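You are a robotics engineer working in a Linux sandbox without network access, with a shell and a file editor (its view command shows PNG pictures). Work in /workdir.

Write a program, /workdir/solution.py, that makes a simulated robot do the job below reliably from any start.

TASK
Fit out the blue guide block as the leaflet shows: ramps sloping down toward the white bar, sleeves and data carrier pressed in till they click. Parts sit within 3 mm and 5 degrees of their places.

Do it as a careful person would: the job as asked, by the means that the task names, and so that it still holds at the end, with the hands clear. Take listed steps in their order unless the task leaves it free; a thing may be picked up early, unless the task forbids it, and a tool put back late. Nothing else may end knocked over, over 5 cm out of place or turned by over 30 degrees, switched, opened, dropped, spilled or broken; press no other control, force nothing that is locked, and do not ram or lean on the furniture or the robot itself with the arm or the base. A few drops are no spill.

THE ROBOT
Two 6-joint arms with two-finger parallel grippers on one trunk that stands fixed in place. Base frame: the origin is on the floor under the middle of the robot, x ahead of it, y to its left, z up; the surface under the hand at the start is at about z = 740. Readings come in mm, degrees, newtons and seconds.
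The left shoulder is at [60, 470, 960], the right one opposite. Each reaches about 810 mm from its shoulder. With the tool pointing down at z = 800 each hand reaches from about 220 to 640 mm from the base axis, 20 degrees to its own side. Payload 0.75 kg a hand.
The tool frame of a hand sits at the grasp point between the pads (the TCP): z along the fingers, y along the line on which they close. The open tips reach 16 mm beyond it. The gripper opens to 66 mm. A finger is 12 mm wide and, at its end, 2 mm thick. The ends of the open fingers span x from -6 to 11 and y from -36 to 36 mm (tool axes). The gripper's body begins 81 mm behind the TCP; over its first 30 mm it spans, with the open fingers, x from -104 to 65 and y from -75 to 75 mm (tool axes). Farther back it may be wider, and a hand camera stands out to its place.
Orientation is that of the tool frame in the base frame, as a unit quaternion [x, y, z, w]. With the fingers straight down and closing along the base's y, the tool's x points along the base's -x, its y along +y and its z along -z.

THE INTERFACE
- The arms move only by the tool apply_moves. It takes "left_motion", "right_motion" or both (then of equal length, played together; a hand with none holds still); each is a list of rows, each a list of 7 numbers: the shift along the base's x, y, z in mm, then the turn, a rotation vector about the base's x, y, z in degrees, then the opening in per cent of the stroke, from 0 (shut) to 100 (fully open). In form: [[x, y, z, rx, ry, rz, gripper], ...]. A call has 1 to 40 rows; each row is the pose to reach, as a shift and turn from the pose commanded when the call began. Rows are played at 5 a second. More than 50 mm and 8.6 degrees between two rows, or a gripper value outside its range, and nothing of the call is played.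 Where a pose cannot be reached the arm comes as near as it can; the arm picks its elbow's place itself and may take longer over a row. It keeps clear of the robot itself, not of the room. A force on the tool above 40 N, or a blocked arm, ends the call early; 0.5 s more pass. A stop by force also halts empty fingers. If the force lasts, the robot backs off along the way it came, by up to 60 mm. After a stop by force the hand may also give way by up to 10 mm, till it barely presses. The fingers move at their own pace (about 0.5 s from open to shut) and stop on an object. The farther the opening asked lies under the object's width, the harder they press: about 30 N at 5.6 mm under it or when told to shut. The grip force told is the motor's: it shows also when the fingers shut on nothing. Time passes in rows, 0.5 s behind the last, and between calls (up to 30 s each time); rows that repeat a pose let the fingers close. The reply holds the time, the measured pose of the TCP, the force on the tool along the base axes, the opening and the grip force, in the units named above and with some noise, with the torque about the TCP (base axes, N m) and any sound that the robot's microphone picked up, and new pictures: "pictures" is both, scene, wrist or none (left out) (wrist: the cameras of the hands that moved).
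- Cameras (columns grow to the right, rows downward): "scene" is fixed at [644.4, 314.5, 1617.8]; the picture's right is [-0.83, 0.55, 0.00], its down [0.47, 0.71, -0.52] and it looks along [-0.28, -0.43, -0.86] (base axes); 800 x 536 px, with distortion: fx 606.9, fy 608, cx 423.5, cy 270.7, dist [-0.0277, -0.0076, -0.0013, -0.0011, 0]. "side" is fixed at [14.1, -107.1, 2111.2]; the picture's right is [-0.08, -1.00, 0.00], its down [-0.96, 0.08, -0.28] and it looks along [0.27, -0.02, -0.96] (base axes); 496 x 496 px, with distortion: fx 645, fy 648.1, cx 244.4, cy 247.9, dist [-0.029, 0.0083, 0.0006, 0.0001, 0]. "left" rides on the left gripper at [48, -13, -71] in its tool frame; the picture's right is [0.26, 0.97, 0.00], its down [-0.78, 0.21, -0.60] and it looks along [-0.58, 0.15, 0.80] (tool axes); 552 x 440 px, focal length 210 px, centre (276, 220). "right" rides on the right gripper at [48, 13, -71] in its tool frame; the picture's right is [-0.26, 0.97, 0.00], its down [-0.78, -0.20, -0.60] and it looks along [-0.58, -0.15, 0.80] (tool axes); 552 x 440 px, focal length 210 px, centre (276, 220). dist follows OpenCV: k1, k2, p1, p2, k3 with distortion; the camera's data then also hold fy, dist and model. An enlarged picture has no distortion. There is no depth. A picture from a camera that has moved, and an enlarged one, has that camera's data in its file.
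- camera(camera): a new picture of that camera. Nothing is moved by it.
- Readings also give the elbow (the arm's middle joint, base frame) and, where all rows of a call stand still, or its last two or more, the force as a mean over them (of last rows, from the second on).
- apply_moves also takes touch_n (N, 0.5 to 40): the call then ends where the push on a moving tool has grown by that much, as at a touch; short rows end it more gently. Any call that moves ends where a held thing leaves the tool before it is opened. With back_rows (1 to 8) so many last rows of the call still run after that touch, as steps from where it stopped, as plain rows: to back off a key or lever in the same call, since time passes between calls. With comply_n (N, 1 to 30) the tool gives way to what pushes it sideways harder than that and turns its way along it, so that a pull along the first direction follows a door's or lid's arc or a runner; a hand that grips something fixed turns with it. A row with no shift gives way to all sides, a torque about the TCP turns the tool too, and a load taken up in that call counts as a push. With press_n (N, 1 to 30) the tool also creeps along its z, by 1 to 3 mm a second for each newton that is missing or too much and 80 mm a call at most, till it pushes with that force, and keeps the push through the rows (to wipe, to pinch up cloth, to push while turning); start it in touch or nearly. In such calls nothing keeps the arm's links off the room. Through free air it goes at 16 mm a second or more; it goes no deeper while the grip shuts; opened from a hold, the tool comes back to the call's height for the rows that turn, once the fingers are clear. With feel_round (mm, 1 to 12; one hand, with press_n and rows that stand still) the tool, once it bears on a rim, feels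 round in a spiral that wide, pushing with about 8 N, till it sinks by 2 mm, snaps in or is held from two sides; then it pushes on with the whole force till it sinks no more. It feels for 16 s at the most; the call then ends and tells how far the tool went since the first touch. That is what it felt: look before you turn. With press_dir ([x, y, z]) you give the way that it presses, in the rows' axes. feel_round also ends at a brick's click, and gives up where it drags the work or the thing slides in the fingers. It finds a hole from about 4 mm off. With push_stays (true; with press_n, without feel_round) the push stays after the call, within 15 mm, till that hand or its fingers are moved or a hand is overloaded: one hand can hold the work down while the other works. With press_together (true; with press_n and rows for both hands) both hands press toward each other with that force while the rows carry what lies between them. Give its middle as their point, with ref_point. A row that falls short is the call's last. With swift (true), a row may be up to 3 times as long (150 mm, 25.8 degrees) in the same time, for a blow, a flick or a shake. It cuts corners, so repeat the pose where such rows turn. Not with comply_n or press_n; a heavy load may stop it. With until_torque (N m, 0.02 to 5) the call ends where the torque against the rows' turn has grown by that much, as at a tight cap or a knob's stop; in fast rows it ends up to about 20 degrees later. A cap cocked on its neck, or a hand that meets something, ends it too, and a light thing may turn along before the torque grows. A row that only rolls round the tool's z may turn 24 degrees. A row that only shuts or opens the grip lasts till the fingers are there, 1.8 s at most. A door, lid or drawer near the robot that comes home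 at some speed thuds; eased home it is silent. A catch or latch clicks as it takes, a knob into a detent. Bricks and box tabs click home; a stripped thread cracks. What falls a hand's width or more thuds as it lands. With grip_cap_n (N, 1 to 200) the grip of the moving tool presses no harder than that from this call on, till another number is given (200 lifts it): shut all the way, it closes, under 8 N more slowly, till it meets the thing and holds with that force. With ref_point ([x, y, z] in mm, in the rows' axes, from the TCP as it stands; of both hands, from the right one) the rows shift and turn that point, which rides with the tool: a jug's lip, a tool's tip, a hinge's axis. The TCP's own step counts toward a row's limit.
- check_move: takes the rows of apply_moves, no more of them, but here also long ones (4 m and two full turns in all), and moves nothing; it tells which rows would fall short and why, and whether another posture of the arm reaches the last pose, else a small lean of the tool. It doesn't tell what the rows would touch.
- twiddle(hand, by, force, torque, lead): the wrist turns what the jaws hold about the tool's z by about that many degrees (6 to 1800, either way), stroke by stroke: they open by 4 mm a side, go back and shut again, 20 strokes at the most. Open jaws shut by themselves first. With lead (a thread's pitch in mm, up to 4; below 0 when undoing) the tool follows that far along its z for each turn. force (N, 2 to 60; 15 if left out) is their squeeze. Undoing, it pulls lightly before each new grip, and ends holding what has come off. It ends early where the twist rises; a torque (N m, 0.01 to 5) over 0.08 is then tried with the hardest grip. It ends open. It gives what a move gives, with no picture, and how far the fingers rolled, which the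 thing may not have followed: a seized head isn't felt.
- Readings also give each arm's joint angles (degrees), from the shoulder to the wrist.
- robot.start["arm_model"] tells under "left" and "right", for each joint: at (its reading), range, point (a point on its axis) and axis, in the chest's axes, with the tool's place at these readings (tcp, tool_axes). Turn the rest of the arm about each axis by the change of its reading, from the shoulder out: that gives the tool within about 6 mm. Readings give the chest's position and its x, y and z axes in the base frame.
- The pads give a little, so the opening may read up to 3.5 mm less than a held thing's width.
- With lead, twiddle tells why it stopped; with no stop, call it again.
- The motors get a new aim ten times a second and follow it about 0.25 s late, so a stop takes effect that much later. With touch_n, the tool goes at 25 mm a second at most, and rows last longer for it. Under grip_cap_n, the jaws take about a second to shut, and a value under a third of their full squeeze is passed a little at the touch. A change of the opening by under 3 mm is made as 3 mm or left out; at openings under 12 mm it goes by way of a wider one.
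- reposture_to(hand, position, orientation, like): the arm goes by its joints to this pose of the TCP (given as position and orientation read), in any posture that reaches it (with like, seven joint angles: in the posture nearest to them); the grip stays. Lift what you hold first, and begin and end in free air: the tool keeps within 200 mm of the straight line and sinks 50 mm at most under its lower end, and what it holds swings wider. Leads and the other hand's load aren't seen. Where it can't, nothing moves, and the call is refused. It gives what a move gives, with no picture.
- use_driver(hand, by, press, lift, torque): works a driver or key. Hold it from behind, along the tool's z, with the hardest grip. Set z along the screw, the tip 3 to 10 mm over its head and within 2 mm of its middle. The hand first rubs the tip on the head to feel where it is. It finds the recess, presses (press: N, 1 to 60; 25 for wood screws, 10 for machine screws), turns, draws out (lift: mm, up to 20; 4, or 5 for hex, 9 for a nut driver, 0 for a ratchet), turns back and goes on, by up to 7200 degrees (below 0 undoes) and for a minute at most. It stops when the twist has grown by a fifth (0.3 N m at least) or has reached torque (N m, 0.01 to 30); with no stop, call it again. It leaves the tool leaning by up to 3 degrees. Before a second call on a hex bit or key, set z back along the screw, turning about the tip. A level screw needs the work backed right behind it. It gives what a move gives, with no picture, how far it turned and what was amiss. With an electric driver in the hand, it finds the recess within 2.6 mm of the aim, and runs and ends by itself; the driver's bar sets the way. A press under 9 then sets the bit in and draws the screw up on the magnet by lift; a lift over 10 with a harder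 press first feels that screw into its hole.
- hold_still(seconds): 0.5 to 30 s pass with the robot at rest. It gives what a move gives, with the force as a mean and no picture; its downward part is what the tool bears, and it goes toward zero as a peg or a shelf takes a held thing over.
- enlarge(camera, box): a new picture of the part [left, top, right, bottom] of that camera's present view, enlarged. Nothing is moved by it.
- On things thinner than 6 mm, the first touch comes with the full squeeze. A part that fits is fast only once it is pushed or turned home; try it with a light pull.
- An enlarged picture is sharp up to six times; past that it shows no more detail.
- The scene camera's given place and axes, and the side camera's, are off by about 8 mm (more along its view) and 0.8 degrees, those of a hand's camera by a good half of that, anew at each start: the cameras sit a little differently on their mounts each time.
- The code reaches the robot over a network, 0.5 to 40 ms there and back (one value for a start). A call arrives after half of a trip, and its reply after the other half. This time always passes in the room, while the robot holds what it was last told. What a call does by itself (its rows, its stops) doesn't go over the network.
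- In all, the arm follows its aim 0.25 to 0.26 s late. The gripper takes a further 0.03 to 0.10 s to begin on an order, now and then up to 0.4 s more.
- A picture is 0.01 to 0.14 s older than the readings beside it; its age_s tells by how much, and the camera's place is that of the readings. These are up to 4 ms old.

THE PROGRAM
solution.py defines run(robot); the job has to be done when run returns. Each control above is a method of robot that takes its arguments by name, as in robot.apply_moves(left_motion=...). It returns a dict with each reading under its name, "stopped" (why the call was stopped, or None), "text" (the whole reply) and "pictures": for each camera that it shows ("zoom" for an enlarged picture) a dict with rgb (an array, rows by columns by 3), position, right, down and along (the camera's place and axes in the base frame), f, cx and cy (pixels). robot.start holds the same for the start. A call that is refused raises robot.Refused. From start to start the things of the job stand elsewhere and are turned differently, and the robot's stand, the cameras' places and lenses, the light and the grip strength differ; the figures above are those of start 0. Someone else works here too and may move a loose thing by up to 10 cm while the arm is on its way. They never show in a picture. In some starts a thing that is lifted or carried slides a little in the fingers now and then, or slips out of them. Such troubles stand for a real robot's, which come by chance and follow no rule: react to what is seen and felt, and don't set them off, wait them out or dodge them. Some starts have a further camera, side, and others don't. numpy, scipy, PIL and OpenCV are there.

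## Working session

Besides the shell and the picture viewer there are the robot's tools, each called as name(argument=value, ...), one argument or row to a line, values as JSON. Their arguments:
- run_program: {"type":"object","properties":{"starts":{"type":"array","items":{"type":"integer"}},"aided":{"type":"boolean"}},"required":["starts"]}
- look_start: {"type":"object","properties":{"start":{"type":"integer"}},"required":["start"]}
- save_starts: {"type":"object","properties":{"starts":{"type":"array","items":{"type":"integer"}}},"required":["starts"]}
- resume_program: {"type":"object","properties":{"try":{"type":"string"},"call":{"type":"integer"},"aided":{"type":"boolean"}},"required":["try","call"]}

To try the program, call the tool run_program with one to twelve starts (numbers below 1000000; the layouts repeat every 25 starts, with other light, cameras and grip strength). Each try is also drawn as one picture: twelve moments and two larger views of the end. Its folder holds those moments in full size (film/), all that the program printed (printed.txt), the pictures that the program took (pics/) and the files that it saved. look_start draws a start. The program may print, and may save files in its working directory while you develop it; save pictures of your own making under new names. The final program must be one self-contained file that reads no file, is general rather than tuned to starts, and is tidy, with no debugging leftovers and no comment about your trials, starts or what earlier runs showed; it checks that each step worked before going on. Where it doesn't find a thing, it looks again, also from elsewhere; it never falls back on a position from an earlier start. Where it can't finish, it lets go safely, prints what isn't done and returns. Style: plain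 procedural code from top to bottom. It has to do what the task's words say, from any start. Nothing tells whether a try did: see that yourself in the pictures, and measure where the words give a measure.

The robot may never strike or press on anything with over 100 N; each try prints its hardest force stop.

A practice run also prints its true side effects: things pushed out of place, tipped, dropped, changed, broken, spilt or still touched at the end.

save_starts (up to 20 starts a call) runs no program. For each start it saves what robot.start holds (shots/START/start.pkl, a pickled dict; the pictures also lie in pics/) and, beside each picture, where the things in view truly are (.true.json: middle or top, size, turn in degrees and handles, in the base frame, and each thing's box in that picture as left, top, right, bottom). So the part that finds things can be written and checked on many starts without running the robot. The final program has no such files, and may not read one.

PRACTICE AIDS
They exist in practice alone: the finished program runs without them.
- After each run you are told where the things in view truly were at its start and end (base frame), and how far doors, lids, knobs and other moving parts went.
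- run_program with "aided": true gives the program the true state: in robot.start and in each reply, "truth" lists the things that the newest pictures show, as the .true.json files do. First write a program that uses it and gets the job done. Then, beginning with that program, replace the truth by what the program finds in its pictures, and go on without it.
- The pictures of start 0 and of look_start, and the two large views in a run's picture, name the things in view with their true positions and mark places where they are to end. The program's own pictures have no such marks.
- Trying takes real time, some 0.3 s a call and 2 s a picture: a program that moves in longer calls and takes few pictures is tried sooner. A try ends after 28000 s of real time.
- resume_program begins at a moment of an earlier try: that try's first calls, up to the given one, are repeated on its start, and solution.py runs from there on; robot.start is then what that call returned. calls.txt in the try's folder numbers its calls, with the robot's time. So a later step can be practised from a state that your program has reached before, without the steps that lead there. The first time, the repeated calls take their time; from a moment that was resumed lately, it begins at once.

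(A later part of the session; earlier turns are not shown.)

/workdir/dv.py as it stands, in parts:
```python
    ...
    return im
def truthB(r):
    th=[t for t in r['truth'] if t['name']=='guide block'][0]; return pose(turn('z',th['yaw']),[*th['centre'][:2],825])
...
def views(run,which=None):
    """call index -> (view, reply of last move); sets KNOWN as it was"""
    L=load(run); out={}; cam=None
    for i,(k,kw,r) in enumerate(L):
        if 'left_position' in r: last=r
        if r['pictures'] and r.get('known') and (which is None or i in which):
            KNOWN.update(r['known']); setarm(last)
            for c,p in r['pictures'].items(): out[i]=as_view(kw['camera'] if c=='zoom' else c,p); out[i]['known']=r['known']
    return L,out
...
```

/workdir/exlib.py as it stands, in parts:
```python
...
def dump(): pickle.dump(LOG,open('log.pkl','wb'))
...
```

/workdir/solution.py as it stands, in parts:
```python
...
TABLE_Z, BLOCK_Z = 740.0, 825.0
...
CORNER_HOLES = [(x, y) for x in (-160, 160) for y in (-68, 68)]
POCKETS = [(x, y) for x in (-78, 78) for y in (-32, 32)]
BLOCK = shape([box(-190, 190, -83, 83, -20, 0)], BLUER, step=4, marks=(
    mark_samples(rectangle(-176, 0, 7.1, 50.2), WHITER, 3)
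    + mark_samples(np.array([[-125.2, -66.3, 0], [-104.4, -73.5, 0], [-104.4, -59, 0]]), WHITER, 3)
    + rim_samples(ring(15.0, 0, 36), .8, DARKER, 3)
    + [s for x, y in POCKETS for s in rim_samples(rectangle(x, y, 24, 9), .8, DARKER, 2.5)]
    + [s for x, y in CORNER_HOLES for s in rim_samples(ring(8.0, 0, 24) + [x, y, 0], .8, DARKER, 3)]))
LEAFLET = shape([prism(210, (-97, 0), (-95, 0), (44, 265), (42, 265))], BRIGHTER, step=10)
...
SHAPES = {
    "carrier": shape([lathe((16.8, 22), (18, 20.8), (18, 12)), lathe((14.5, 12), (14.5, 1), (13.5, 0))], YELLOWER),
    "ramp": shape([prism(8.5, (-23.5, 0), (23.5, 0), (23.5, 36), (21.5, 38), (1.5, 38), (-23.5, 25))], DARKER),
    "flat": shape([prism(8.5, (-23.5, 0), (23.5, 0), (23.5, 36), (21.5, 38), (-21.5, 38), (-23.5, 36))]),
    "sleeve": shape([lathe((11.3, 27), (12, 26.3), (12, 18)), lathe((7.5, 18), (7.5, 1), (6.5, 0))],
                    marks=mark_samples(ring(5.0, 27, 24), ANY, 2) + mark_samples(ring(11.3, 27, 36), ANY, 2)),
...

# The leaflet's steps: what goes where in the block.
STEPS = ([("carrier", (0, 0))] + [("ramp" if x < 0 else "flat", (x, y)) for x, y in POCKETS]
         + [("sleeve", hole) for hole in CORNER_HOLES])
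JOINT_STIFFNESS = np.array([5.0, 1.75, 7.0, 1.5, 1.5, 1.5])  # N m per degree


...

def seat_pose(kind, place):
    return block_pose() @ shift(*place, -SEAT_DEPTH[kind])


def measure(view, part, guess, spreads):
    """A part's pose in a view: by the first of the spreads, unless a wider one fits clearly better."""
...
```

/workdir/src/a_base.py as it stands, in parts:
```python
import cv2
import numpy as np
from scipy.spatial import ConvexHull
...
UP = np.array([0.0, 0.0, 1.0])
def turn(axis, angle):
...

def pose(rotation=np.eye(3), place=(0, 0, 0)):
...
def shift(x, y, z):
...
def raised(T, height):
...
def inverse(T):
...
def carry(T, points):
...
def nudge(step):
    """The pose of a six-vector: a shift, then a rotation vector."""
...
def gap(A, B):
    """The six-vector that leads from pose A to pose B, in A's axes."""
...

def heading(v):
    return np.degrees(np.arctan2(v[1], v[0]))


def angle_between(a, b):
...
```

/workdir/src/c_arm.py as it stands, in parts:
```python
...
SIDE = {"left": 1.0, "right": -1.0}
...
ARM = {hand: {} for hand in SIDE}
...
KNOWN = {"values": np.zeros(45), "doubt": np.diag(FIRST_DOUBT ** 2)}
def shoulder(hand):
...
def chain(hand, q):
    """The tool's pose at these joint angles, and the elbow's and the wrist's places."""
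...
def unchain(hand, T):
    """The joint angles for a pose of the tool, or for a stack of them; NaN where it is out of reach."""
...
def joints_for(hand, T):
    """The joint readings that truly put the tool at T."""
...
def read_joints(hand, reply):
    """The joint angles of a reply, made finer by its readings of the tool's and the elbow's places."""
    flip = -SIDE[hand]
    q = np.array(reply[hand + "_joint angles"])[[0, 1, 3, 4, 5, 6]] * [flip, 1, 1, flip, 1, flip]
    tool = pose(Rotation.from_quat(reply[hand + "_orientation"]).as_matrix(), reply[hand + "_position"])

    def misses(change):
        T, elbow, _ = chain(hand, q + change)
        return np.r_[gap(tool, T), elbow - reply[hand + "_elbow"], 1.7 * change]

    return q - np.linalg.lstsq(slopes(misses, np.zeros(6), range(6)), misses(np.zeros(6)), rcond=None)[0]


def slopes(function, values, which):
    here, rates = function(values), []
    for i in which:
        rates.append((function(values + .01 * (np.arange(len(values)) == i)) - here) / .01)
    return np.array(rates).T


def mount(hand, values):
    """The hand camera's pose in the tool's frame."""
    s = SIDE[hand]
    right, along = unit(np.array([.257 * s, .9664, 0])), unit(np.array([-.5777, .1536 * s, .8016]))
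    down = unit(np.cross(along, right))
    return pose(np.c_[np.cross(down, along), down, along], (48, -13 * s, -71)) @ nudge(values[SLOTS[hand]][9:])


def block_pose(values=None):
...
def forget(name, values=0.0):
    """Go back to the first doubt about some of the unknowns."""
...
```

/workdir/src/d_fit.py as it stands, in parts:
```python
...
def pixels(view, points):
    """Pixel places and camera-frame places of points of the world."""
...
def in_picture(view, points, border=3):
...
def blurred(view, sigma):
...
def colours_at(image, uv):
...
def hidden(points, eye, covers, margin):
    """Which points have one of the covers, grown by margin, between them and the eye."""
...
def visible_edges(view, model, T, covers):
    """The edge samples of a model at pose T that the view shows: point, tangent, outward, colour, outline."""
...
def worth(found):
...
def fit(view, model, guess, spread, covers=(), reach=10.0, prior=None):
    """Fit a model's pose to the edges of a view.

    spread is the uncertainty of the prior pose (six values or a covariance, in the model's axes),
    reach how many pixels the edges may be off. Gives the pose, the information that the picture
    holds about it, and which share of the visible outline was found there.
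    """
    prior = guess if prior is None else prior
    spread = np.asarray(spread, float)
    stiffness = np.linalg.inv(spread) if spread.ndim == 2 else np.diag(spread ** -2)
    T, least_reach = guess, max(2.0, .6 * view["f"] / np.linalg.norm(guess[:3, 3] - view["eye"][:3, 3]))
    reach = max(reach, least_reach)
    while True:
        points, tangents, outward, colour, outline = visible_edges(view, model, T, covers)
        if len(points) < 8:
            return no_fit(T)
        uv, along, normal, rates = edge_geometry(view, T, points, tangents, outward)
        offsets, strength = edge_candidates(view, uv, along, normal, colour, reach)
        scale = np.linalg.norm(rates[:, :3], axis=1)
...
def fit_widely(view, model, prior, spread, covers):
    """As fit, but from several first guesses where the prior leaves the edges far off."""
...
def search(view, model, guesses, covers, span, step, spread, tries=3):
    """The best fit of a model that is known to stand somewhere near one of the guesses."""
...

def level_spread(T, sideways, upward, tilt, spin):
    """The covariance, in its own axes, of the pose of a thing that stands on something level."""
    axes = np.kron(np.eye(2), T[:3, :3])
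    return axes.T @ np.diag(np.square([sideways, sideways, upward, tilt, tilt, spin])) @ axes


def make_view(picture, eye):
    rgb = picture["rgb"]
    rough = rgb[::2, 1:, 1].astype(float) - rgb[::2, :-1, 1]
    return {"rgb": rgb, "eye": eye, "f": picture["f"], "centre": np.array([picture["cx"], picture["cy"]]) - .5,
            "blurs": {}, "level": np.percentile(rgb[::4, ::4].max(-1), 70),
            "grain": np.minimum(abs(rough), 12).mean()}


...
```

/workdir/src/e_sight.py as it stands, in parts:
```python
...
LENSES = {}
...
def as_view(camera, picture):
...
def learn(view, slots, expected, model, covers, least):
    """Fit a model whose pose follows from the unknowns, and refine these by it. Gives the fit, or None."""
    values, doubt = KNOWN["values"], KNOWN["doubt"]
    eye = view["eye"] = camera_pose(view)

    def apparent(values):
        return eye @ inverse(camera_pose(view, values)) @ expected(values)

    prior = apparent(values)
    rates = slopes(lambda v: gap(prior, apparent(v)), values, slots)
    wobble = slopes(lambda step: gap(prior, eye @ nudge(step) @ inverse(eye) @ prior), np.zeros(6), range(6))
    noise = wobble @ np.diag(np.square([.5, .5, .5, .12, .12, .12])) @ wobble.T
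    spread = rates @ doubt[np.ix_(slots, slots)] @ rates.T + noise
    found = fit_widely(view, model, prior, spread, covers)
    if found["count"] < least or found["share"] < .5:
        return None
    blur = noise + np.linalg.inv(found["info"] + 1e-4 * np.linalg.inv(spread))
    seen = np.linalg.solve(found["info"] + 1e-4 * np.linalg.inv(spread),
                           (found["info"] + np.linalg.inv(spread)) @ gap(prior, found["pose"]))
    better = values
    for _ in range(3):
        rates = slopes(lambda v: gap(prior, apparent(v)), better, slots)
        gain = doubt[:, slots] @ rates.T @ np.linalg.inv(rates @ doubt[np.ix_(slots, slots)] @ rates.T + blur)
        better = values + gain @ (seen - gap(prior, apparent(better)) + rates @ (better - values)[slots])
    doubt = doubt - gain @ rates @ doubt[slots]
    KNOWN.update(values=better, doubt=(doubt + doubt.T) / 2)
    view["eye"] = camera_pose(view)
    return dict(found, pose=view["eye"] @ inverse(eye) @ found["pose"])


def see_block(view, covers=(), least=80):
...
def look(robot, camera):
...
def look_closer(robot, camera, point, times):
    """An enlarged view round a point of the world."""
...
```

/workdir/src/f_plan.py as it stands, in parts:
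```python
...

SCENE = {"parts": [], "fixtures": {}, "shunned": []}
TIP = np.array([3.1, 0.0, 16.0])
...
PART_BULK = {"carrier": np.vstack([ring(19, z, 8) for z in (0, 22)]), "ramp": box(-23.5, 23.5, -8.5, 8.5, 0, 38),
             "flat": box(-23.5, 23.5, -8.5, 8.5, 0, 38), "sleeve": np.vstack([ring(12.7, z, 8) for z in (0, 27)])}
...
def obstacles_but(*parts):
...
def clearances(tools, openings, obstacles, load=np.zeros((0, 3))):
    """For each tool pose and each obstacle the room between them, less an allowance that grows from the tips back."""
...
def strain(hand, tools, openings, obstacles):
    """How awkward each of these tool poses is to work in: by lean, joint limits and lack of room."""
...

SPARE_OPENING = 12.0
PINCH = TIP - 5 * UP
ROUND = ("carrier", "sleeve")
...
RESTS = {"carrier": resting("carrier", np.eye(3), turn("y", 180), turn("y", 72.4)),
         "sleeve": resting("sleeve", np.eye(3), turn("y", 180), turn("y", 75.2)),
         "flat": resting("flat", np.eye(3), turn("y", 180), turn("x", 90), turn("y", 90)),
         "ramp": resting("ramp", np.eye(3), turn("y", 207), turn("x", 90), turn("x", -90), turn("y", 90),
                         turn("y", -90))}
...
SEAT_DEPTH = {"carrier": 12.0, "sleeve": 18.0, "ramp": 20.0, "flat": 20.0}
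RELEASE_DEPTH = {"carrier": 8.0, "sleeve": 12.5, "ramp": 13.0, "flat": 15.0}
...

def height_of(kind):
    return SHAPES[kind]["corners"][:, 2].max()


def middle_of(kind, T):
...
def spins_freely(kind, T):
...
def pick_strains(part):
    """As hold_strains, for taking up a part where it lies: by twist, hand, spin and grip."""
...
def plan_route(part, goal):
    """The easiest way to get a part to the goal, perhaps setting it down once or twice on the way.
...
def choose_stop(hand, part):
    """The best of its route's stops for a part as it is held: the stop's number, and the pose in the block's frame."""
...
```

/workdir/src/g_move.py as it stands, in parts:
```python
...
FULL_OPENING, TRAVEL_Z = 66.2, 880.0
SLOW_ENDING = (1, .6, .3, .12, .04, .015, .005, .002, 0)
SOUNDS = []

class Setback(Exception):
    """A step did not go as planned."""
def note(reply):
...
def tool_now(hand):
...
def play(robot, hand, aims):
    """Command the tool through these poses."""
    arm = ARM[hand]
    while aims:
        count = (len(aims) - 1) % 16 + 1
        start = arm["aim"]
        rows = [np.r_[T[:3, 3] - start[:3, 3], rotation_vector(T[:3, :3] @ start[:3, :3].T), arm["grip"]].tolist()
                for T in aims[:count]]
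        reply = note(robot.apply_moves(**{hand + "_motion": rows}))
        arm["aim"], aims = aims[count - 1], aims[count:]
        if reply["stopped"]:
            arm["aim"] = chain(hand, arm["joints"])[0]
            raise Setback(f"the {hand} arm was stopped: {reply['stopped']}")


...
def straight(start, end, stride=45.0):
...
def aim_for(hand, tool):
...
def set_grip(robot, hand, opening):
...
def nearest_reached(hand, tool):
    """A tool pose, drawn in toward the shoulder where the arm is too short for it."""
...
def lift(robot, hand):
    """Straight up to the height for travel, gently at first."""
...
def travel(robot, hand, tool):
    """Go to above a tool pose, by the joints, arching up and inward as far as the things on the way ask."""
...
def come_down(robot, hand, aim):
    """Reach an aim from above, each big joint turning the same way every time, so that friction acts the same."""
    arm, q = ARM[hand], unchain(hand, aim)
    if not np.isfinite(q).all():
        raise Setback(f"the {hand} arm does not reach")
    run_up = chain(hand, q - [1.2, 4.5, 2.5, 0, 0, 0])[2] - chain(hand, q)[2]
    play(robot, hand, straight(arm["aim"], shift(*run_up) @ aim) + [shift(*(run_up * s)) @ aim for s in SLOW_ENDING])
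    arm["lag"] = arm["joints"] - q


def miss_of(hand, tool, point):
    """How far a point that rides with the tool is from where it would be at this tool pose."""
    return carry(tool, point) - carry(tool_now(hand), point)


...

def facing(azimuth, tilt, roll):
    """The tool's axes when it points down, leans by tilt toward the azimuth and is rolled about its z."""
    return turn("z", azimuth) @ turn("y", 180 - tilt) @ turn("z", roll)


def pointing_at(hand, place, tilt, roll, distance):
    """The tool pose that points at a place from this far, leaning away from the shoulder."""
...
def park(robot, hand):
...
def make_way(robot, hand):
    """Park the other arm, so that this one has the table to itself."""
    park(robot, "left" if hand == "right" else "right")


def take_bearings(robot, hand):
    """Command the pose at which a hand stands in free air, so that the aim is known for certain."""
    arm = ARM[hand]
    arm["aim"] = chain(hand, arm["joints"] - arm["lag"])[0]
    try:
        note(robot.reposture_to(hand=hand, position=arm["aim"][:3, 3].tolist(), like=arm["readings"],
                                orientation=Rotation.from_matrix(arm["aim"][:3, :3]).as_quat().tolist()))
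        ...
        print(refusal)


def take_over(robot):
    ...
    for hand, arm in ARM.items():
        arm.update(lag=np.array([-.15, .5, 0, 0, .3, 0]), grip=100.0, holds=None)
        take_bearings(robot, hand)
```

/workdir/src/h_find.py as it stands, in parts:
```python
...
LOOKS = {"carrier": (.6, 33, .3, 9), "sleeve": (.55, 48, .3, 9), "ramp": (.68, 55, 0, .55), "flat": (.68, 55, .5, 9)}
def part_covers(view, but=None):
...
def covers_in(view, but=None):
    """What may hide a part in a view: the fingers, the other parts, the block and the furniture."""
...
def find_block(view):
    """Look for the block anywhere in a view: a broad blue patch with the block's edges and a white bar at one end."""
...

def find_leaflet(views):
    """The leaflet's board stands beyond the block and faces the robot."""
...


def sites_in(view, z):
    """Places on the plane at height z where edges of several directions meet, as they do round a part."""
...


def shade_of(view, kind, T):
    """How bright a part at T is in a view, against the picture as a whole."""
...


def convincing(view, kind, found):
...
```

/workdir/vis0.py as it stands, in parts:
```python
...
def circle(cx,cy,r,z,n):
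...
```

```bash
cd /workdir && export OMP_NUM_THREADS=1 && python - <<'E'
s=open('src/a_base.py').read()
s=s.replace('''def heading(''','''def slopes(function, values, which=range(6)):
    """How a function's results change with some of its values."""
    here = function(values)
    return np.array([function(values + .01 * (np.arange(len(values)) == i)) - here for i in which]).T / .01


def spread_about(T, frame, sigmas):
    """The covariance of a pose, in its own axes, when it rides on a frame that is unsure by these six amounts."""
    rates = slopes(lambda step: gap(T, frame @ nudge(step) @ inverse(frame) @ T), np.zeros(6))
    return rates @ np.diag(np.square(sigmas)) @ rates.T


def level_spread(T, sideways, upward, tilt, spin):
    return spread_about(T, shift(*T[:3, 3]), [sideways, sideways, upward, tilt, tilt, spin])


def heading(''')
open('src/a_base.py','w').write(s)
s=open('src/c_arm.py').read()
a=s.index('def slopes'); b=s.index('def mount'); s=s[:a]+s[b:]
s=s.replace('slopes(misses, np.zeros(6), range(6))','slopes(misses, np.zeros(6))')
open('src/c_arm.py','w').write(s)
s=open('src/d_fit.py').read()
a=s.index('def level_spread'); b=s.index('def make_view'); s=s[:a]+s[b:]
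s=s.replace('''    spread = np.asarray(spread, float)
    stiffness = np.linalg.inv(spread) if spread.ndim == 2 else np.diag(spread ** -2)
''','''    stiffness = np.linalg.inv(spread)
''').replace('''    spread = np.asarray(spread, float)
    spread = spread if spread.ndim == 2 else np.diag(spread ** 2)
''','').replace("spread is the uncertainty of the prior pose (six values or a covariance, in the model's axes),\n    reach how many pixels the edges may be off. Gives the pose, the information that the picture\n    holds about it, and which share of the visible outline was found there.","spread is the covariance of the prior pose, reach how many pixels the edges may be off. Gives\n    the pose, the information that the picture holds about it, how many edge samples were found,\n    and which share of the visible outline.")
open('src/d_fit.py','w').write(s)
s=open('src/e_sight.py').read()
s=s.replace('''    wobble = slopes(lambda step: gap(prior, eye @ nudge(step) @ inverse(eye) @ prior), np.zeros(6), range(6))
    noise = wobble @ np.diag(np.square([.5, .5, .5, .12, .12, .12])) @ wobble.T
''','''    noise = spread_about(prior, eye, [.5, .5, .5, .12, .12, .12])
''')
open('src/e_sight.py','w').write(s)

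s=open('src/f_plan.py').read()
s=s.replace('SCENE = {"parts": [], "fixtures": {}, "shunned": []}','SCENE = {"parts": [], "fixtures": {}, "shunned": [], "fallen": False, "pushed": 0.0, "hand": "left"}')
s=s.replace('''def height_of(''','''def seat_pose(kind, place):
    return block_pose() @ shift(*place, -SEAT_DEPTH[kind])


def height_of(''').replace('''SPARE_OPENING = 12.0
''','''# The leaflet's steps: what goes where in the block.
STEPS = ([("carrier", (0, 0))] + [("ramp" if x < 0 else "flat", (x, y)) for x, y in POCKETS]
         + [("sleeve", hole) for hole in CORNER_HOLES])
SPARE_OPENING = 12.0
''')
open('src/f_plan.py','w').write(s)

s=open('src/g_move.py').read()
s=s.replace('''            arm["aim"] = chain(hand, arm["joints"])[0]
''','''            arm.update(aim=chain(hand, arm["joints"] - arm["lag"])[0], adrift=True)
''').replace('''    arm["aim"] = chain(hand, arm["joints"] - arm["lag"])[0]
    try:''','''    arm.update(aim=chain(hand, arm["joints"] - arm["lag"])[0], adrift=False)
    try:''')
s=s.replace('''    arm["lag"] = arm["joints"] - q
''','''    arm["lag"] = np.clip(arm["joints"] - q, USUAL_LAG - 1.2, USUAL_LAG + 1.2)
''').replace('lag=np.array([-.15, .5, 0, 0, .3, 0])','lag=USUAL_LAG').replace('SOUNDS = []','USUAL_LAG = np.array([-.15, .5, 0, 0, .3, 0])\nSOUNDS = []')
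a=s.index('def miss_of'); b=s.index('def facing')
s=s[:a]+'''def approach(robot, hand, tool):
    """Bring a hand to a tool pose from above."""
    way = gap(tool_now(hand), tool)
    if np.linalg.norm(way[:3]) > 45 or np.linalg.norm(way[3:]) > 15:
        travel(robot, hand, tool)
    come_down(robot, hand, aim_for(hand, tool))


def miss_of(hand, tool, point):
    """How far a point that rides with the tool is from where it would be at this tool pose."""
    return carry(tool, point) - carry(tool_now(hand), point)


def line_up(robot, hand, tool, point, within):
    """Bring a point that rides with the tool to its place at this tool pose, to within so many mm sideways.

    The arm comes to rest a little differently each time, so each miss is corrected less than the last.
    """
    come_down(robot, hand, aim_for(hand, tool))
    for attempt, share in enumerate((1, .6, .5, .4, .4, .4, .4)):
        miss, twist = miss_of(hand, tool, point), np.linalg.norm(gap(tool, tool_now(hand))[3:])
        print("     line_up", attempt, miss, twist.round(2)) #DEV
        if np.linalg.norm(miss[:2]) < within * (1 + attempt / 6) and abs(miss[2]) < 2.5 and twist < 1.3:
            return
        come_down(robot, hand, aim_for(hand, tool) if twist > 1.3 else shift(*share * miss) @ ARM[hand]["aim"])


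def sink(robot, hand, tool, point):
    """Go straight on down to the height of a tool pose. Gives how far above it the tool stays."""
    start, depth = ARM[hand]["aim"], miss_of(hand, tool, point)[2]
    steps = np.r_[np.linspace(0, .9, int(abs(depth) / 4) + 2)[1:], .97, .99, 1]
    play(robot, hand, [raised(start, depth * s) for s in steps])
    print("     sink", depth.round(1), miss_of(hand, tool, point), ARM[hand]["force"]) #DEV
    return -miss_of(hand, tool, point)[2]


'''+s[b:]
s=s.replace('''    park(robot, "left" if hand == "right" else "right")
''','''    park(robot, "left" if hand == "right" else "right")
    SCENE["hand"] = hand
''')
open('src/g_move.py','w').write(s)

s=open('src/h_find.py').read()
a=s.index('def shade_of'); 
s=s[:a]+'''def convincing(view, kind, found, slack=0.0):
    """Whether a fit has found enough of a part's outline, round a patch of the right shade that is not blue."""
    least_share, least_count, darkest, brightest = LOOKS[kind]
    inner = carry(found["pose"], PART_BULK[kind] * [.6, .6, .3] + .62 * height_of(kind) * UP)
    colour = np.median(colours_at(blurred(view, 2), pixels(view, inner)[0]), axis=0)
    found["shade"] = colour.max() / view["level"], (colour[2] - colour[0]) / (colour[2] + colour[0] + 10) #DEV
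    return (found["share"] > least_share - slack and found["count"] > least_count * (1 - 4 * slack)
            and darkest < colour.max() / view["level"] < brightest and colour[2] < 1.6 * colour[0] + 8)


def identify(view, site, kinds, span):
    """The unknown part that explains a site best, or None. One that has fallen over must fit clearly better."""
    covers, candidates = covers_in(view), []
    for kind in kinds:
        known = [middle_of(kind, part["pose"]) for part in SCENE["parts"] if part["kind"] == kind]
        for rests, credit, tilt in ((RESTS[kind][:1], 1, .5), (RESTS[kind][1:], .85, 4))[:1 + SCENE["fallen"]]:
            guesses = [pose(turn("z", angle), site) @ rest for rest in rests
                       for angle in range(0, 1 if spins_freely(kind, rest) else 360, 15)]
            found = search(view, SHAPES[kind], guesses, covers, span, 3, (3, 4, tilt, 6))
            new = all(np.linalg.norm(middle - middle_of(kind, found["pose"])) > 22 for middle in known)
            if new and convincing(view, kind, found):
                candidates.append((credit * worth(found), kind, found))
    if not candidates:
        return None
    _, kind, found = max(candidates, key=lambda candidate: candidate[0])
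    part = {"kind": kind, "pose": found["pose"], "seat": None}
    part["fit"] = found #DEV
    print("   found", view["camera"], kind, middle_of(kind, found["pose"]), found["pose"][2, :3], round(heading(found["pose"][:, 0])), round(found["share"], 2), round(found["count"])) #DEV
    snap("found", view, [found]) #DEV
    return part


def missing_kinds():
    kinds = [kind for kind, _ in STEPS]
    for part in SCENE["parts"]:
        kinds.remove(part["kind"])
    return sorted(set(kinds))


def over_block(points, margin=0.0):
    return (abs(carry(inverse(block_pose()), points)[..., :2]) < np.array([190, 83]) + margin).all(-1)


def scan(robot, view):
    """Look closely at each unexplained site of a view, and add the missing parts that are found there."""
    sites, closer = sites_in(view, TABLE_Z), None
    if SCENE["fallen"]:
        on_top = sites_in(view, BLOCK_Z)
        sites = np.vstack([sites, on_top[over_block(on_top)]])
    while len(sites) and missing_kinds():
        near = np.flatnonzero(in_picture(closer, sites + 15 * UP, 80)) if closer else []
        chosen = near[0] if len(near) else 0
        site, sites = sites[chosen], np.delete(sites, chosen, axis=0)
        if not len(near):
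            distance = np.linalg.norm(site - view["eye"][:3, 3])
            closer = look_closer(robot, view["camera"], site + 15 * UP, np.clip(2.2 * distance / view["f"], 1.2, 3.5))
        part = identify(closer, site, missing_kinds(), 30)
        if part:
            SCENE["parts"].append(part)
            sites = sites[~hidden(sites + 15 * UP, view["eye"][:3, 3], part_covers(view)[-1:], 5)]


def lose(part):
    SCENE["parts"] = [other for other in SCENE["parts"] if other is not part]


# From where a hand looks at the block (distance, tilt, roll), and over the table (place, tilt, roll).
OVERLOOKS = ((190, 25, 0), (150, 15, 70), (110, 35, -60), (110, 15, -140), (130, 40, 20), (100, 15, 0))
SURVEY_SPOTS = (((470, 130), 25, 150), ((280, 130), 0, -60), ((480, 400), 20, -150), ((560, 280), 30, 150),
                ((300, 330), 0, 60), ((420, 560), 10, 100))


def overlook(robot, hand, distance, tilt, roll):
    """Look down on the block with a hand, and learn from it. Tells whether the block was seen."""
    tool = pointing_at(hand, block_pose()[:3, 3] + [-20, 60 * SIDE[hand], 0], tilt, roll * SIDE[hand], distance)
    travel(robot, hand, nearest_reached(hand, tool))
    view = look(robot, hand)
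    return bool(see_block(view, part_covers(view)) or find_block(view))


def survey_views(robot):
    """Views of the table, one after the other: by the fixed cameras, then by the hands from several places."""
    for hand in SIDE:
        park(robot, hand)
    for camera in LENSES:
        if camera not in SIDE:
            yield look(robot, camera)
    for (x, y), tilt, roll in SURVEY_SPOTS:
        for hand, side in SIDE.items():
            make_way(robot, hand)
            tool = pointing_at(hand, np.array([x, y * side, 960]), tilt, roll * side, 0)
            travel(robot, hand, nearest_reached(hand, tool))
            yield look(robot, hand)


def seek_block(robot):
    if not any(find_block(view) for view in survey_views(robot)):
        raise Setback("the block is not seen")


def seek_parts(robot):
    """Look over the table till no part is missing; in a second round also for parts that have fallen over."""
    for _ in range(2):
        for view in survey_views(robot):
            see_block(view, part_covers(view))
            scan(robot, view)
            if not missing_kinds():
                return
        if SCENE["fallen"]:
            return
        SCENE["fallen"] = True


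def calibrate(robot, hand):
    """Learn the errors of an arm and of its camera from several views of the block."""
    make_way(robot, hand)
    for _ in range(3):
        if sum(overlook(robot, hand, *setting) for setting in OVERLOOKS) >= 5:
            return
        forget(hand)
        seek_block(robot)
        make_way(robot, hand)
    raise Setback(f"the {hand} hand's camera does not make out the block")


def get_bearings(robot):
    """Find the block, calibrate both arms on it, and find the leaflet and the parts."""
    views = [as_view(camera, picture) for camera, picture in LENSES.items()]
    for hand in SIDE:
        take_bearings(robot, hand)
    seek_block(robot)
    for hand in SIDE:
        calibrate(robot, hand)
    for view in chained(views, survey_views(robot)):
        see_block(view)
        found = find_leaflet(view)
        if found["share"] > .88 and found["count"] > 75:
            SCENE["fixtures"]["leaflet"] = found["pose"]
            break
    seek_parts(robot)
'''
a=s.index('def find_leaflet'); b=s.index('def sites_in')
s=s[:a]+'''def find_leaflet(view):
    """The leaflet's board stands beyond the block and faces the robot."""
    guesses = [pose(turn("z", angle), (x, y, TABLE_Z)) for angle in range(-24, 25, 3)
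               for x in range(630, 880, 60) for y in range(-390, 270, 60)]
    return search(view, LEAFLET, guesses, covers_in(view), 30, 7.5, (8, 4, .7, 3), 5)


'''+s[b:]
s=s.replace('chained(','itertools.chain(')
open('src/h_find.py','w').write(s)
s=open('src/a_base.py').read().replace('import cv2\n','import itertools\n\nimport cv2\n'); open('src/a_base.py','w').write(s)
s=open('src/g_move.py').read().replace('''holds=None)
        take_bearings(robot, hand)
''','''holds=None)
''').replace('take_bearings','anchor_aim'); open('src/g_move.py','w').write(s)
s=open('src/h_find.py').read().replace('take_bearings','anchor_aim'); open('src/h_find.py','w').write(s)
E
cat > src/j_job.py <<'E'

# ---------------------------------------------------------------- handling the parts

JOINT_STIFFNESS = np.array([10.0, 3.5, 14.0, 3.0, 3.0, 3.0])  # N m per degree
MOST_PUSHED = 40.0


def measure(view, part, guess, spreads):
    """A part's pose in a view, or None: near the guess, unless a wider spread or a reversed ramp fits clearly better."""
    kind, covers = part["kind"], covers_in(view, part)
    best = fit_widely(view, SHAPES[kind], guess, spreads[0], covers)
    for T, spread in [(guess, spreads[1])] + [(guess @ pose(turn("z", 180)), spreads[0])] * (kind == "ramp"):
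        other = fit_widely(view, SHAPES[kind], T, spread, covers)
        print("       other", round(worth(other) / (worth(best) + 1e-9), 2), end="") #DEV
        if worth(other) > 1.2 * worth(best):
            best = other
    good = convincing(view, kind, best, .17) #DEV
    print("     measure", kind, gap(guess, best["pose"]), round(best["share"], 2), round(best["count"]), np.array(best["shade"]), good) #DEV
    snap(kind, view, [best]) #DEV
    return best["pose"] if convincing(view, kind, best, .17) else None


def check_block(robot, hand):
    """The block's pose as a hand sees it from where it is. If the block has gone, it is sought anew."""
    view = look(robot, hand)
    KNOWN["doubt"][:3, :3] += np.diag([1, 1, .1])
    shown = len(visible_edges(view, BLOCK, block_pose(), part_covers(view))[0])
    before = block_pose() #DEV
    found = see_block(view, part_covers(view), 30) if shown > 60 else {"pose": block_pose()}
    print("     block", shown, found and "share" in found and (gap(before, block_pose())[[0, 1, 5]], gap(block_pose(), found["pose"]), round(found["share"], 2), round(found["count"]))) #DEV
    if found is None and not overlook(robot, hand, *OVERLOOKS[0]):
        seek_block(robot)
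    for part in SCENE["parts"]:
        if part["seat"]:
            part["pose"] = seat_pose(part["kind"], part["seat"])
    if found is None:
        raise Setback("the block was not where it had been")
    return found["pose"]


def take(robot, part):
    """Look at a part from close by, grip it as its route says, and lift it."""
    kind, route = part["kind"], part["route"]
    hand, tool, width = route["hand"], route["tool"], route["width"]
    opening = width + SPARE_OPENING + abs(route["twist"]) / 2
    sunk = carry(part["pose"], SHAPES[kind]["corners"])[:, 2].max() - carry(tool, TIP)[2] + 3
    lookout = tool @ shift(0, 0, (sunk + 22) / tool[2, 2])
    if clearances(lookout[None], opening, obstacles_but(part)).min() < 8:
        lookout = raised(tool, sunk + 22)
    make_way(robot, hand)
    travel(robot, hand, lookout)
    set_grip(robot, hand, FULL_OPENING)
    check_block(robot, hand)
    come_down(robot, hand, aim_for(hand, lookout))
    view = look_closer(robot, hand, middle_of(kind, part["pose"]), 2)
    seen = measure(view, part, part["pose"], [level_spread(part["pose"], 3, 1.5, .5, 3),
                                              level_spread(part["pose"], 6, 5, 5, 6)])
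    if seen is None:
        lose(part)
        raise Setback(f"the {kind} is not where it was")
    moved, part["pose"] = gap(part["pose"], seen), seen
    if np.linalg.norm(moved[:3]) > 12 or np.linalg.norm(moved[3:]) > 10:
        raise Setback(f"the {kind} lies otherwise than it seemed")
    tool = seen @ inverse(seen @ inverse(nudge(moved))) @ tool
    set_grip(robot, hand, opening)
    line_up(robot, hand, raised(tool, sunk + 4), PINCH, 1.2)
    if sink(robot, hand, tool, PINCH) > 2 and sink(robot, hand, tool, PINCH) > 3:
        SCENE["shunned"].append((hand, tool))
        raise Setback(f"the fingers do not get down to the {kind}")
    set_grip(robot, hand, 0)
    print("     width", ARM[hand]["opening"]) #DEV
    if not width - 4.5 < ARM[hand]["opening"] < width + 1.5 + abs(route["twist"]) / 4:
        SCENE["shunned"].append((hand, tool))
        raise Setback(f"the fingers have missed the {kind}")
    part["held"] = nudge(gap(tool_now(hand), tool) * [1, 0, 1, 0, 1, 0]) @ inverse(route["grip"])
    ARM[hand]["holds"] = part
    lift(robot, hand)


def measure_in_hand(robot, hand, part):
    """See how a part sits between the fingers; it slides along the pads and swivels between them most easily."""
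    kind, guess, pinch = part["kind"], tool_now(hand) @ part["held"], tool_now(hand) @ shift(*PINCH)
    view = look_closer(robot, hand, middle_of(kind, guess), 2)
    seen = measure(view, part, guess, [spread_about(guess, pinch, [1.2, .8, 1.2, .8, 2.5, .8]),
                                       spread_about(guess, pinch, [4, 1, 4, 4, 10, 5])])
    if seen is not None:
        part.update(pose=seen, held=inverse(tool_now(hand)) @ seen)
    return seen is not None


def let_go(robot, hand):
    ARM[hand]["holds"] = None
    set_grip(robot, hand, ARM[hand]["opening"] + SPARE_OPENING + 1)
    lift(robot, hand)


def lay_back(robot, hand, part):
    """Let a held part go just over the place from which it was taken."""
    SCENE["shunned"].append((hand, part["route"]["tool"]))
    approach(robot, hand, raised(part["route"]["tool"], 6))
    lose(part)
    SCENE["fallen"] = True
    let_go(robot, hand)


def put(robot, hand, part):
    """Carry a held part to the best stop of its route and let it go there.

    A seat that does not take it is tried a little to each side; after that the part is set down for a new grip.
    """
    kind, trials = part["kind"], [(0, 0), (0, 0), (0, .9), (0, -.9), (.9, 0), (-.9, 0)]
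    for _ in range(12):
        stop, local = choose_stop(hand, part)
        if stop is None:
            break
        depth = -carry(local, SHAPES[kind]["corners"])[:, 2].min()
        print("   put", stop, local[:3, 3]) #DEV
        hover = raised(block_pose() @ local @ inverse(part["held"]), depth + 20)
        approach(robot, hand, hover)
        if not measure_in_hand(robot, hand, part):
            break
        target = check_block(robot, hand) @ shift(*trials[0], 0) @ local
        tool, foot = target @ inverse(part["held"]), part["held"][:3, 3]
        change = gap(hover, raised(tool, depth + 20))
        if np.linalg.norm(change[:3]) > 10 or np.linalg.norm(change[3:]) > 5:
            continue
        line_up(robot, hand, raised(tool, depth + 4), foot, 2 if stop else .5)
        if sink(robot, hand, raised(tool, max(0, depth - 7)), foot) < 3.5 or stop:
            sink(robot, hand, tool, foot)
            part["pose"] = target
            let_go(robot, hand)
            return
        print("   BLOCKED") #DEV
        trials.pop(0)
        if not trials:
            SCENE["shunned"].append((hand, tool))
            part["route"]["onward"][0], trials = np.inf, [(0, 0)]
    lay_back(robot, hand, part)
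    raise Setback(f"the {kind} cannot be put in as it is held")


def lies_in(part, place):
    """Whether a part stands in the hole at this place, the right way round, if perhaps not all the way down."""
    off = inverse(seat_pose(part["kind"], place)) @ part["pose"]
    return (np.linalg.norm(off[:2, 3]) < 3 and off[2, 3] < SEAT_DEPTH[part["kind"]] - 3 and off[2, 2] > .99
            and (part["kind"] in ROUND or (abs(off[0, 0]) if part["kind"] == "flat" else off[0, 0]) > .99))


def check_seat(robot, part, place):
    """Look at a part in the hole at this place. Gives how high it stands over its seat."""
    kind, hand = part["kind"], SCENE["hand"]
    top = carry(seat_pose(kind, place), height_of(kind) * UP)
    if np.linalg.norm(tool_now(hand)[:3, 3] - top) > 110:
        hand = min(SIDE, key=lambda hand: np.linalg.norm(top - shoulder(hand)))
        make_way(robot, hand)
        travel(robot, hand, nearest_reached(hand, pointing_at(hand, top, 20, 0, 70)))
    set_grip(robot, hand, FULL_OPENING)
    seat = check_block(robot, hand) @ shift(*place, -SEAT_DEPTH[kind])
    seen = measure(look_closer(robot, hand, top, 3), part, seat,
                   [level_spread(seat, .5, 1.5, 1, 1), level_spread(seat, 1, 6, 4, 2)])
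    if seen is None:
        lose(part)
        SCENE["fallen"] = True
        raise Setback(f"the {kind} is not seen in its place")
    part["pose"] = block_pose() @ shift(*place, -SEAT_DEPTH[kind]) @ inverse(seat) @ seen
    if not lies_in(part, place):
        raise Setback(f"the {kind} does not stand right in its place")
    return gap(seat, seen)[2]


def push(robot, hand, point, forces):
    """Push straight down with a point of the tool, harder and harder till it clicks, and ease off again.

    Each soft joint is aimed as far ahead as it will bend under its share of the force.
    """
    q, place = unchain(hand, ARM[hand]["aim"]), carry(tool_now(hand), point)
    levers = slopes(lambda joints: carry(chain(hand, joints)[0], point), ARM[hand]["joints"])[2]
    bending = -np.degrees(levers) / 1000 / JOINT_STIFFNESS
    for before, force in zip([0] + forces, forces):
        play(robot, hand, [chain(hand, q + bending * f)[0] for f in np.linspace(before, force, 5)[1:]])
        drift = carry(tool_now(hand), point) - place
        print("     push", force, drift, ARM[hand]["force"], SOUNDS) #DEV
        if "snap" in " ".join(SOUNDS) or np.linalg.norm(drift[:2]) > 5 or ARM[hand]["force"][2] > 35:
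            break
    play(robot, hand, [chain(hand, q + bending * f)[0] for f in np.linspace(force, -6, 7)[1:]])


def fingertip_poses(place, opening, obstacles):
    """For either hand and many leans, tool poses that put the lowest edge of the fingertips at a place."""
    choices = []
    for hand in SIDE:
        outward = heading(place - shoulder(hand))
        for tilt, roll in ([(0, roll) for roll in range(-150, 180, 30)]
                           + [(tilt, roll) for tilt in range(5, 55, 5) for roll in (0, 180)]):
            R = facing(outward, tilt, roll)
            point = TIP + [-5.1 * np.sign(R[2, 0].round(3)), 0, 0]
            tool = pose(R, place - R @ point)
            cost = strain(hand, raised(tool, 1.5)[None], opening, obstacles)[0]
            if np.isfinite(cost):
                choices.append((cost + abs(joints_for(hand, tool) - ARM[hand]["joints"]).sum() / 300, hand, tool, point))
    return choices


def press(robot, part):
    """Set the fingertips on a part's top and push it down."""
    kind = part["kind"]
    top = carry(part["pose"], (6 * (kind == "ramp"), 0, height_of(kind)))
    opening = 14 if kind in ROUND else 6
    choices = fingertip_poses(top, opening, obstacles_but(part))
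    if not choices:
        raise Setback(f"no hand gets at the top of the {kind}")
    cost, hand, tool, point = min(choices, key=lambda choice: choice[0])
    print("   press", hand, round(cost, 2), round(angle_between(tool[:3, 2], -UP)), joints_for(hand, tool)) #DEV
    make_way(robot, hand)
    travel(robot, hand, raised(tool, 15))
    set_grip(robot, hand, opening)
    come_down(robot, hand, aim_for(hand, raised(tool, 15)))
    line_up(robot, hand, raised(tool, 4), point, 1)
    sink(robot, hand, tool, point)
    push(robot, hand, point, [14, 20, 25, 30, 35] if kind in ROUND else [6, 12])
    lift(robot, hand)


def finish(robot, part, place):
    """See that a part in its hole sits home: a sleeve or the carrier has to click."""
    height = check_seat(robot, part, place)
    for _ in range(3):
        if height < 1.8 and (part["kind"] not in ROUND or "snap" in " ".join(SOUNDS)):
            part["seat"] = place
            return
        press(robot, part)
        height = check_seat(robot, part, place)
    raise Setback(f"the {part['kind']} does not go home")


def make_room(robot, part):
    """Where the block leaves no room for a hand at a part, slide it a little toward the robot, or back again."""
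    block = block_pose()
    inward = -np.sign(block[0, 1]) * block[:3, 1]
    loose = [other for other in SCENE["parts"] if not over_block(middle_of(other["kind"], other["pose"]))]
    troubles = {}
    for distance in np.r_[0, np.linspace(0, MOST_PUSHED, 5) - SCENE["pushed"]]:
        KNOWN["values"][:2] = (block[:3, 3] + distance * inward)[:2]
        if distance == 0 or not any(over_block(carry(other["pose"], PART_BULK[other["kind"]]), 12).any() for other in loose):
            troubles[distance] = abs(distance) / 40 + sum(
                min(pick_strains(other)[0].min(), 40) * (1 if other is part else .1) for other in loose)
    KNOWN["values"][:2] = block[:2, 3]
    distance = min(troubles, key=troubles.get)
    print("   room", {round(k): round(v, 1) for k, v in troubles.items()}) #DEV
    if troubles[distance] > troubles[0] - 1.5:
        return False
    way = np.sign(distance) * inward
    for offset in range(90, 135, 3):
        choices = fingertip_poses(block[:3, 3] - offset * way - 13 * UP, 4, obstacles_but())
        if choices and min(choice[0] for choice in choices) < 6:
            break
    if not choices:
        return False
    _, hand, tool, point = min(choices, key=lambda choice: choice[0])
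    free = next(d for d in range(60) if clearances((shift(*d * way) @ tool)[None], 4, obstacles_but()).min() < -2)
    print("   slide", hand, distance, offset, free, round(angle_between(tool[:3, 2], -UP)), joints_for(hand, tool)) #DEV
    make_way(robot, hand)
    travel(robot, hand, tool)
    set_grip(robot, hand, 4)
    come_down(robot, hand, aim_for(hand, raised(tool, 25)))
    line_up(robot, hand, raised(tool, 18), point, 2)
    if sink(robot, hand, tool, point) < 5:
        start = ARM[hand]["aim"]
        end = shift(*(free + abs(distance)) * way) @ start
        play(robot, hand, straight(start, end, 5))
        print("   slid", miss_of(hand, tool, point), ARM[hand]["force"]) #DEV
        play(robot, hand, straight(end, shift(*-10 * way) @ end, 5))
        KNOWN["values"][:2] += distance * inward[:2]
    forget("block", KNOWN["values"][:3].copy())
    if not overlook(robot, hand, *OVERLOOKS[0]):
        seek_block(robot)
    SCENE["pushed"] += (block_pose() - block)[:3, 3] @ inward
    print("   pushed", SCENE["pushed"], gap(block, block_pose())) #DEV
    check_block(robot, hand)
    return True
E
cat > src/k_main.py <<'E'


# ---------------------------------------------------------------- the job


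def recover(robot):
    """After a setback: notice a part that has slipped out, and bring the hands up into free air."""
    for hand, arm in ARM.items():
        part = arm["holds"]
        if part:
            note(robot.hold_still(seconds=1))
        if part and arm["opening"] < part["route"]["width"] - 6:
            arm["holds"], SCENE["fallen"] = None, True
            lose(part)
        if arm["holds"] is None and hand == SCENE["hand"]:
            let_go(robot, hand)
        lift(robot, hand)
        if arm["adrift"]:
            anchor_aim(robot, hand)


def look_again(robot, kind, place):
    """Look for the missing parts: round the working hand, in the hole being filled, then all over the table."""
    set_grip(robot, SCENE["hand"], FULL_OPENING)
    scan(robot, look(robot, SCENE["hand"]))
    if kind in missing_kinds() and SCENE["fallen"]:
        SCENE["parts"].append({"kind": kind, "pose": seat_pose(kind, place), "seat": None})
        try:
            check_seat(robot, SCENE["parts"][-1], place)
        except Setback:
            scan(robot, look(robot, SCENE["hand"]))
    if missing_kinds():
        seek_parts(robot)


def advance(robot, kind, place):
    """Do the next thing toward having a part of this kind at this place."""
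    for hand, arm in ARM.items():
        if arm["holds"]:
            return put(robot, hand, arm["holds"])
    if kind in missing_kinds():
        look_again(robot, kind, place)
    loose = [part for part in SCENE["parts"] if part["kind"] == kind and not part["seat"]]
    if not loose:
        raise Setback(f"no {kind} is seen")
    for part in loose:
        if lies_in(part, place):
            return finish(robot, part, place)
    for part in loose:
        part["route"] = plan_route(part, raised(seat_pose(kind, place), SEAT_DEPTH[kind] - RELEASE_DEPTH[kind]))
    part = min(loose, key=lambda part: part["route"]["cost"] - 20 * over_block(part["pose"][:3, 3]))
    route = part["route"] #DEV
    print("   take", route["hand"], round(route["cost"], 1), round(route["pick"], 1), part["pose"][:3, 3], "tilt", round(angle_between(route["tool"][:3, 2], -UP)), "cam", route["tool"][2, 0].round(2), route["width"], route["twist"], joints_for(route["hand"], route["tool"])) #DEV
    if part["route"]["pick"] > 8 and make_room(robot, part):
        return
    if not np.isfinite(part["route"]["cost"]):
        lose(part)
        raise Setback(f"no hand gets at the {kind}")
    take(robot, part)


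def is_done(place):
    return any(part["seat"] == place for part in SCENE["parts"])


def work_through(robot):
    """Take the steps in their order, each till it is seen to have worked. Tells whether all of them did."""
    for kind, place in STEPS:
        setbacks, shaken = 0, False
        if not is_done(place): #DEV
            print("STEP", kind, place, len(LOG)) #DEV
        for _ in range(40):
            if is_done(place) or setbacks > 9:
                break
            try:
                if shaken:
                    recover(robot)
                shaken = False
                advance(robot, kind, place)
            except Setback as setback:
                print(f"Setback: {setback}")
                setbacks, shaken = setbacks + 1, True
        if not is_done(place):
            return False
        SOUNDS.clear()
    return True


def run(robot):
    take_over(robot)
    try:
        get_bearings(robot)
        work_through(robot)
        recover(robot)
        for hand in SIDE:
            if ARM[hand]["holds"]:
                lay_back(robot, hand, ARM[hand]["holds"])
            park(robot, hand)
    except Setback as setback:
        print(f"Given up: {setback}")
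    undone = [f"{kind} at {place}" for kind, place in STEPS if not is_done(place)]
    print("Not done: " + ", ".join(undone) if undone else "The guide block is fitted out.")
E
cat > devlib.py <<'E'


import pickle, traceback, time, sys, io
np.set_printoptions(precision=2,suppress=True,linewidth=200)
LOG=[]
class Spy:
    def __init__(s,robot): s.r=robot; s.start=robot.start; s.Refused=robot.Refused; s.truth=robot.start.get('truth'); s.rec('start',{},robot.start)
    def rec(s,name,kw,r):
        d={k:v for k,v in r.items() if k!='pictures'}
        d['pictures']={c:{k:(v if k!='rgb' else cv2.imencode('.png',v)[1]) for k,v in p.items()} for c,p in r.get('pictures',{}).items()}
        d['known']={k:v.copy() for k,v in KNOWN.items()} if d['pictures'] else None
        if d['pictures']: d['scene']=pickle.dumps(dict(SCENE,parts=[{k:v for k,v in p.items() if k not in('route','fit')} for p in SCENE['parts']]))
        if 'truth' in r and r['truth']: s.truth=r['truth']
        LOG.append((name,kw,d))
    def __getattr__(s,name):
        def call(**kw):
            r=getattr(s.r,name)(**kw); s.rec(name,kw,r)
            if 'text' in r:
                extra=[l for l in r['text'].split('\n') if not l.startswith(('left_','right_','clock','chest','head','left joints','right joints'))] if name not in('enlarge','camera') else []
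                if r.get('stopped') or extra: print('   #',len(LOG)-1,name,r.get('stopped'),extra)
            return r
        return call
def show(view,fits,k=1,gamma=.7):
    im=cv2.resize((255*(view['rgb']/255.)**gamma).astype(np.uint8),None,fx=k,fy=k,interpolation=cv2.INTER_CUBIC)
    for f in fits:
        if not f or 'dbg' not in f: continue
        for u,c in zip((f['dbg'][0]+.5)*k-.5,f['dbg'][4]): cv2.circle(im,(int(u[0]*8),int(u[1]*8)),7,(int(255*(1-c)),int(255*c),0),-1,cv2.LINE_AA,3)
    return im
def snap(name,view,fits):
    print('      @',len(LOG)-1,name); cv2.imwrite(f'dbg_{len(LOG)-1:03d}_{name}.jpg',show(view,fits)[...,::-1])
_run=run
def run(robot):
    real,sys.stdout=sys.stdout,io.StringIO()
    try: globals().get('main',_run)(Spy(robot))
    except Exception as e: traceback.print_exc(file=sys.stdout)
    text,sys.stdout=sys.stdout.getvalue(),real
    open('trace.txt','w').write(text); L=text.split('\n')
    for l in [l for l in L if l.startswith(('Setback','Given','Not done','The guide','Traceback','   pushed'))or 'Error' in l][-12:]: print(l[:150])
    pickle.dump(LOG,open('log.pkl','wb')); print('blocked',text.count('BLOCKED'),'calls',len(LOG),'pics',sum(bool(l[2]['pictures']) for l in LOG),'cpu',round(time.process_time()))
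E
cat > mk.sh <<'E'
#!/bin/bash
cat /workdir/src/[a-y]_*.py /workdir/devlib.py "$@" > /workdir/solution.py && python -c "import ast;ast.parse(open('/workdir/solution.py').read())"
E
chmod +x mk.sh; ./mk.sh; python - <<'E'
s=open('/workdir/dv.py').read()
s=s.replace("def truthB","LOG=[]\ndef snap(*a): pass\ndef truthB").replace("out[i]['known']=r['known']","out[i]['known']=r['known']; out[i]['scene']=pickle.loads(r['scene']) if 'scene' in r else None")
open('/workdir/dv.py','w').write(s)
E
python -m pyflakes solution.py 2>&1 | head
```

```text
python3.13: No module named pyflakes
```

run_program(
  starts=[0,12],
)

```text
start 0: the program ran to its end; ended at 871 s after 617 calls; force stops 0; side effects: none; picture: runs/014_start0/film.png
truly, at the start (base frame, mm): guide block middle [405.0, -115.0, 782.0], turned -93.0 degrees; ramp shoe middle [424.0, 139.0, 759.0], turned 102.0 degrees; ramp shoe middle [491.0, 181.0, 759.0], turned -93.0 degrees; flat shoe middle [538.0, -98.0, 759.0], turned 3.0 degrees; flat shoe middle [348.0, 136.0, 759.0], turned 35.0 degrees; bolt sleeve middle [555.0, -237.0, 753.0], turned 68.0 degrees; bolt sleeve middle [534.0, -183.0, 753.0], turned 58.0 degrees; bolt sleeve middle [508.0, -536.0, 753.0], turned 171.0 degrees; bolt sleeve middle [428.0, -534.0, 753.0], turned 131.0 degrees; data carrier middle [570.0, -420.0, 751.0], turned 78.0 degrees
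truly, at the end (base frame, mm): guide block middle [404.0, -116.0, 782.0], turned -93.0 degrees; ramp shoe middle [440.0, -39.0, 824.0], turned -93.0 degrees; ramp shoe middle [376.0, -37.0, 824.0], turned -92.0 degrees; flat shoe middle [369.0, -193.0, 824.0], turned -93.0 degrees; flat shoe middle [348.0, 136.0, 759.0], turned 35.0 degrees; bolt sleeve middle [555.0, -237.0, 753.0], turned 68.0 degrees; bolt sleeve middle [534.0, -183.0, 753.0], turned 58.0 degrees; bolt sleeve middle [508.0, -536.0, 753.0], turned 171.0 degrees; bolt sleeve middle [428.0, -534.0, 753.0], turned 131.0 degrees; data carrier middle [404.0, -116.0, 824.0], turned 117.0 degrees
Setback: the flat does not go home
Setback: the flat does not go home
Setback: the flat does not go home
Setback: the flat does not go home
Setback: the flat does not go home
Setback: the flat does not go home
Setback: the flat does not go home
Setback: the flat does not go home
Setback: the flat does not go home
Setback: the flat does not go home
Not done: flat at (78, -32), flat at (78, 32), sleeve at (-160, -68), sleeve at (-160, 68), sleeve at (160, -68), sleeve at (160, 68)
blocked 3 calls 618 pics 145 cpu 45

start 12: the program ran to its end; ended at 986 s after 690 calls; force stops 0; side effects: none; picture: runs/014_start12/film.png
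truly, at the start (base frame, mm): guide block middle [386.0, -136.0, 782.0], turned -96.0 degrees; ramp shoe middle [410.0, 165.0, 759.0], turned -116.0 degrees; ramp shoe middle [459.0, 151.0, 759.0], turned -78.0 degrees; flat shoe middle [535.0, 19.0, 759.0], turned 20.0 degrees; flat shoe middle [561.0, 124.0, 759.0], turned -89.0 degrees; bolt sleeve middle [353.0, -431.0, 753.0], turned -114.0 degrees; bolt sleeve middle [524.0, -192.0, 753.0], turned -54.0 degrees; bolt sleeve middle [599.0, -305.0, 753.0], turned -167.0 degrees; bolt sleeve middle [293.0, -441.0, 753.0], turned 72.0 degrees; data carrier middle [606.0, -479.0, 751.0], turned 10.0 degrees; leaflet middle [729.0, -40.0, 873.0], turned -100.0 degrees
truly, at the end (base frame, mm): guide block middle [383.0, -133.0, 782.0], turned -95.0 degrees; ramp shoe middle [422.0, -58.0, 824.0], turned -95.0 degrees; ramp shoe middle [358.0, -53.0, 824.0], turned -95.0 degrees; flat shoe middle [535.0, 19.0, 759.0], turned 20.0 degrees; flat shoe middle [345.0, -208.0, 824.0], turned -95.0 degrees; bolt sleeve middle [353.0, -431.0, 753.0], turned -114.0 degrees; bolt sleeve middle [524.0, -192.0, 753.0], turned -54.0 degrees; bolt sleeve middle [599.0, -305.0, 753.0], turned -167.0 degrees; bolt sleeve middle [293.0, -441.0, 753.0], turned 72.0 degrees; data carrier middle [383.0, -133.0, 824.0], turned 54.0 degrees
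Setback: the ramp is not where it was
Setback: the flat does not go home
Setback: the flat does not go home
Setback: the flat does not go home
Setback: the flat does not go home
Setback: the flat does not go home
Setback: the flat does not go home
Setback: the flat does not go home
Setback: the flat does not go home
Setback: the flat does not go home
Setback: the flat does not go home
Not done: flat at (78, -32), flat at (78, 32), sleeve at (-160, -68), sleeve at (-160, 68), sleeve at (160, -68), sleeve at (160, 68)
blocked 3 calls 691 pics 160 cpu 54
```

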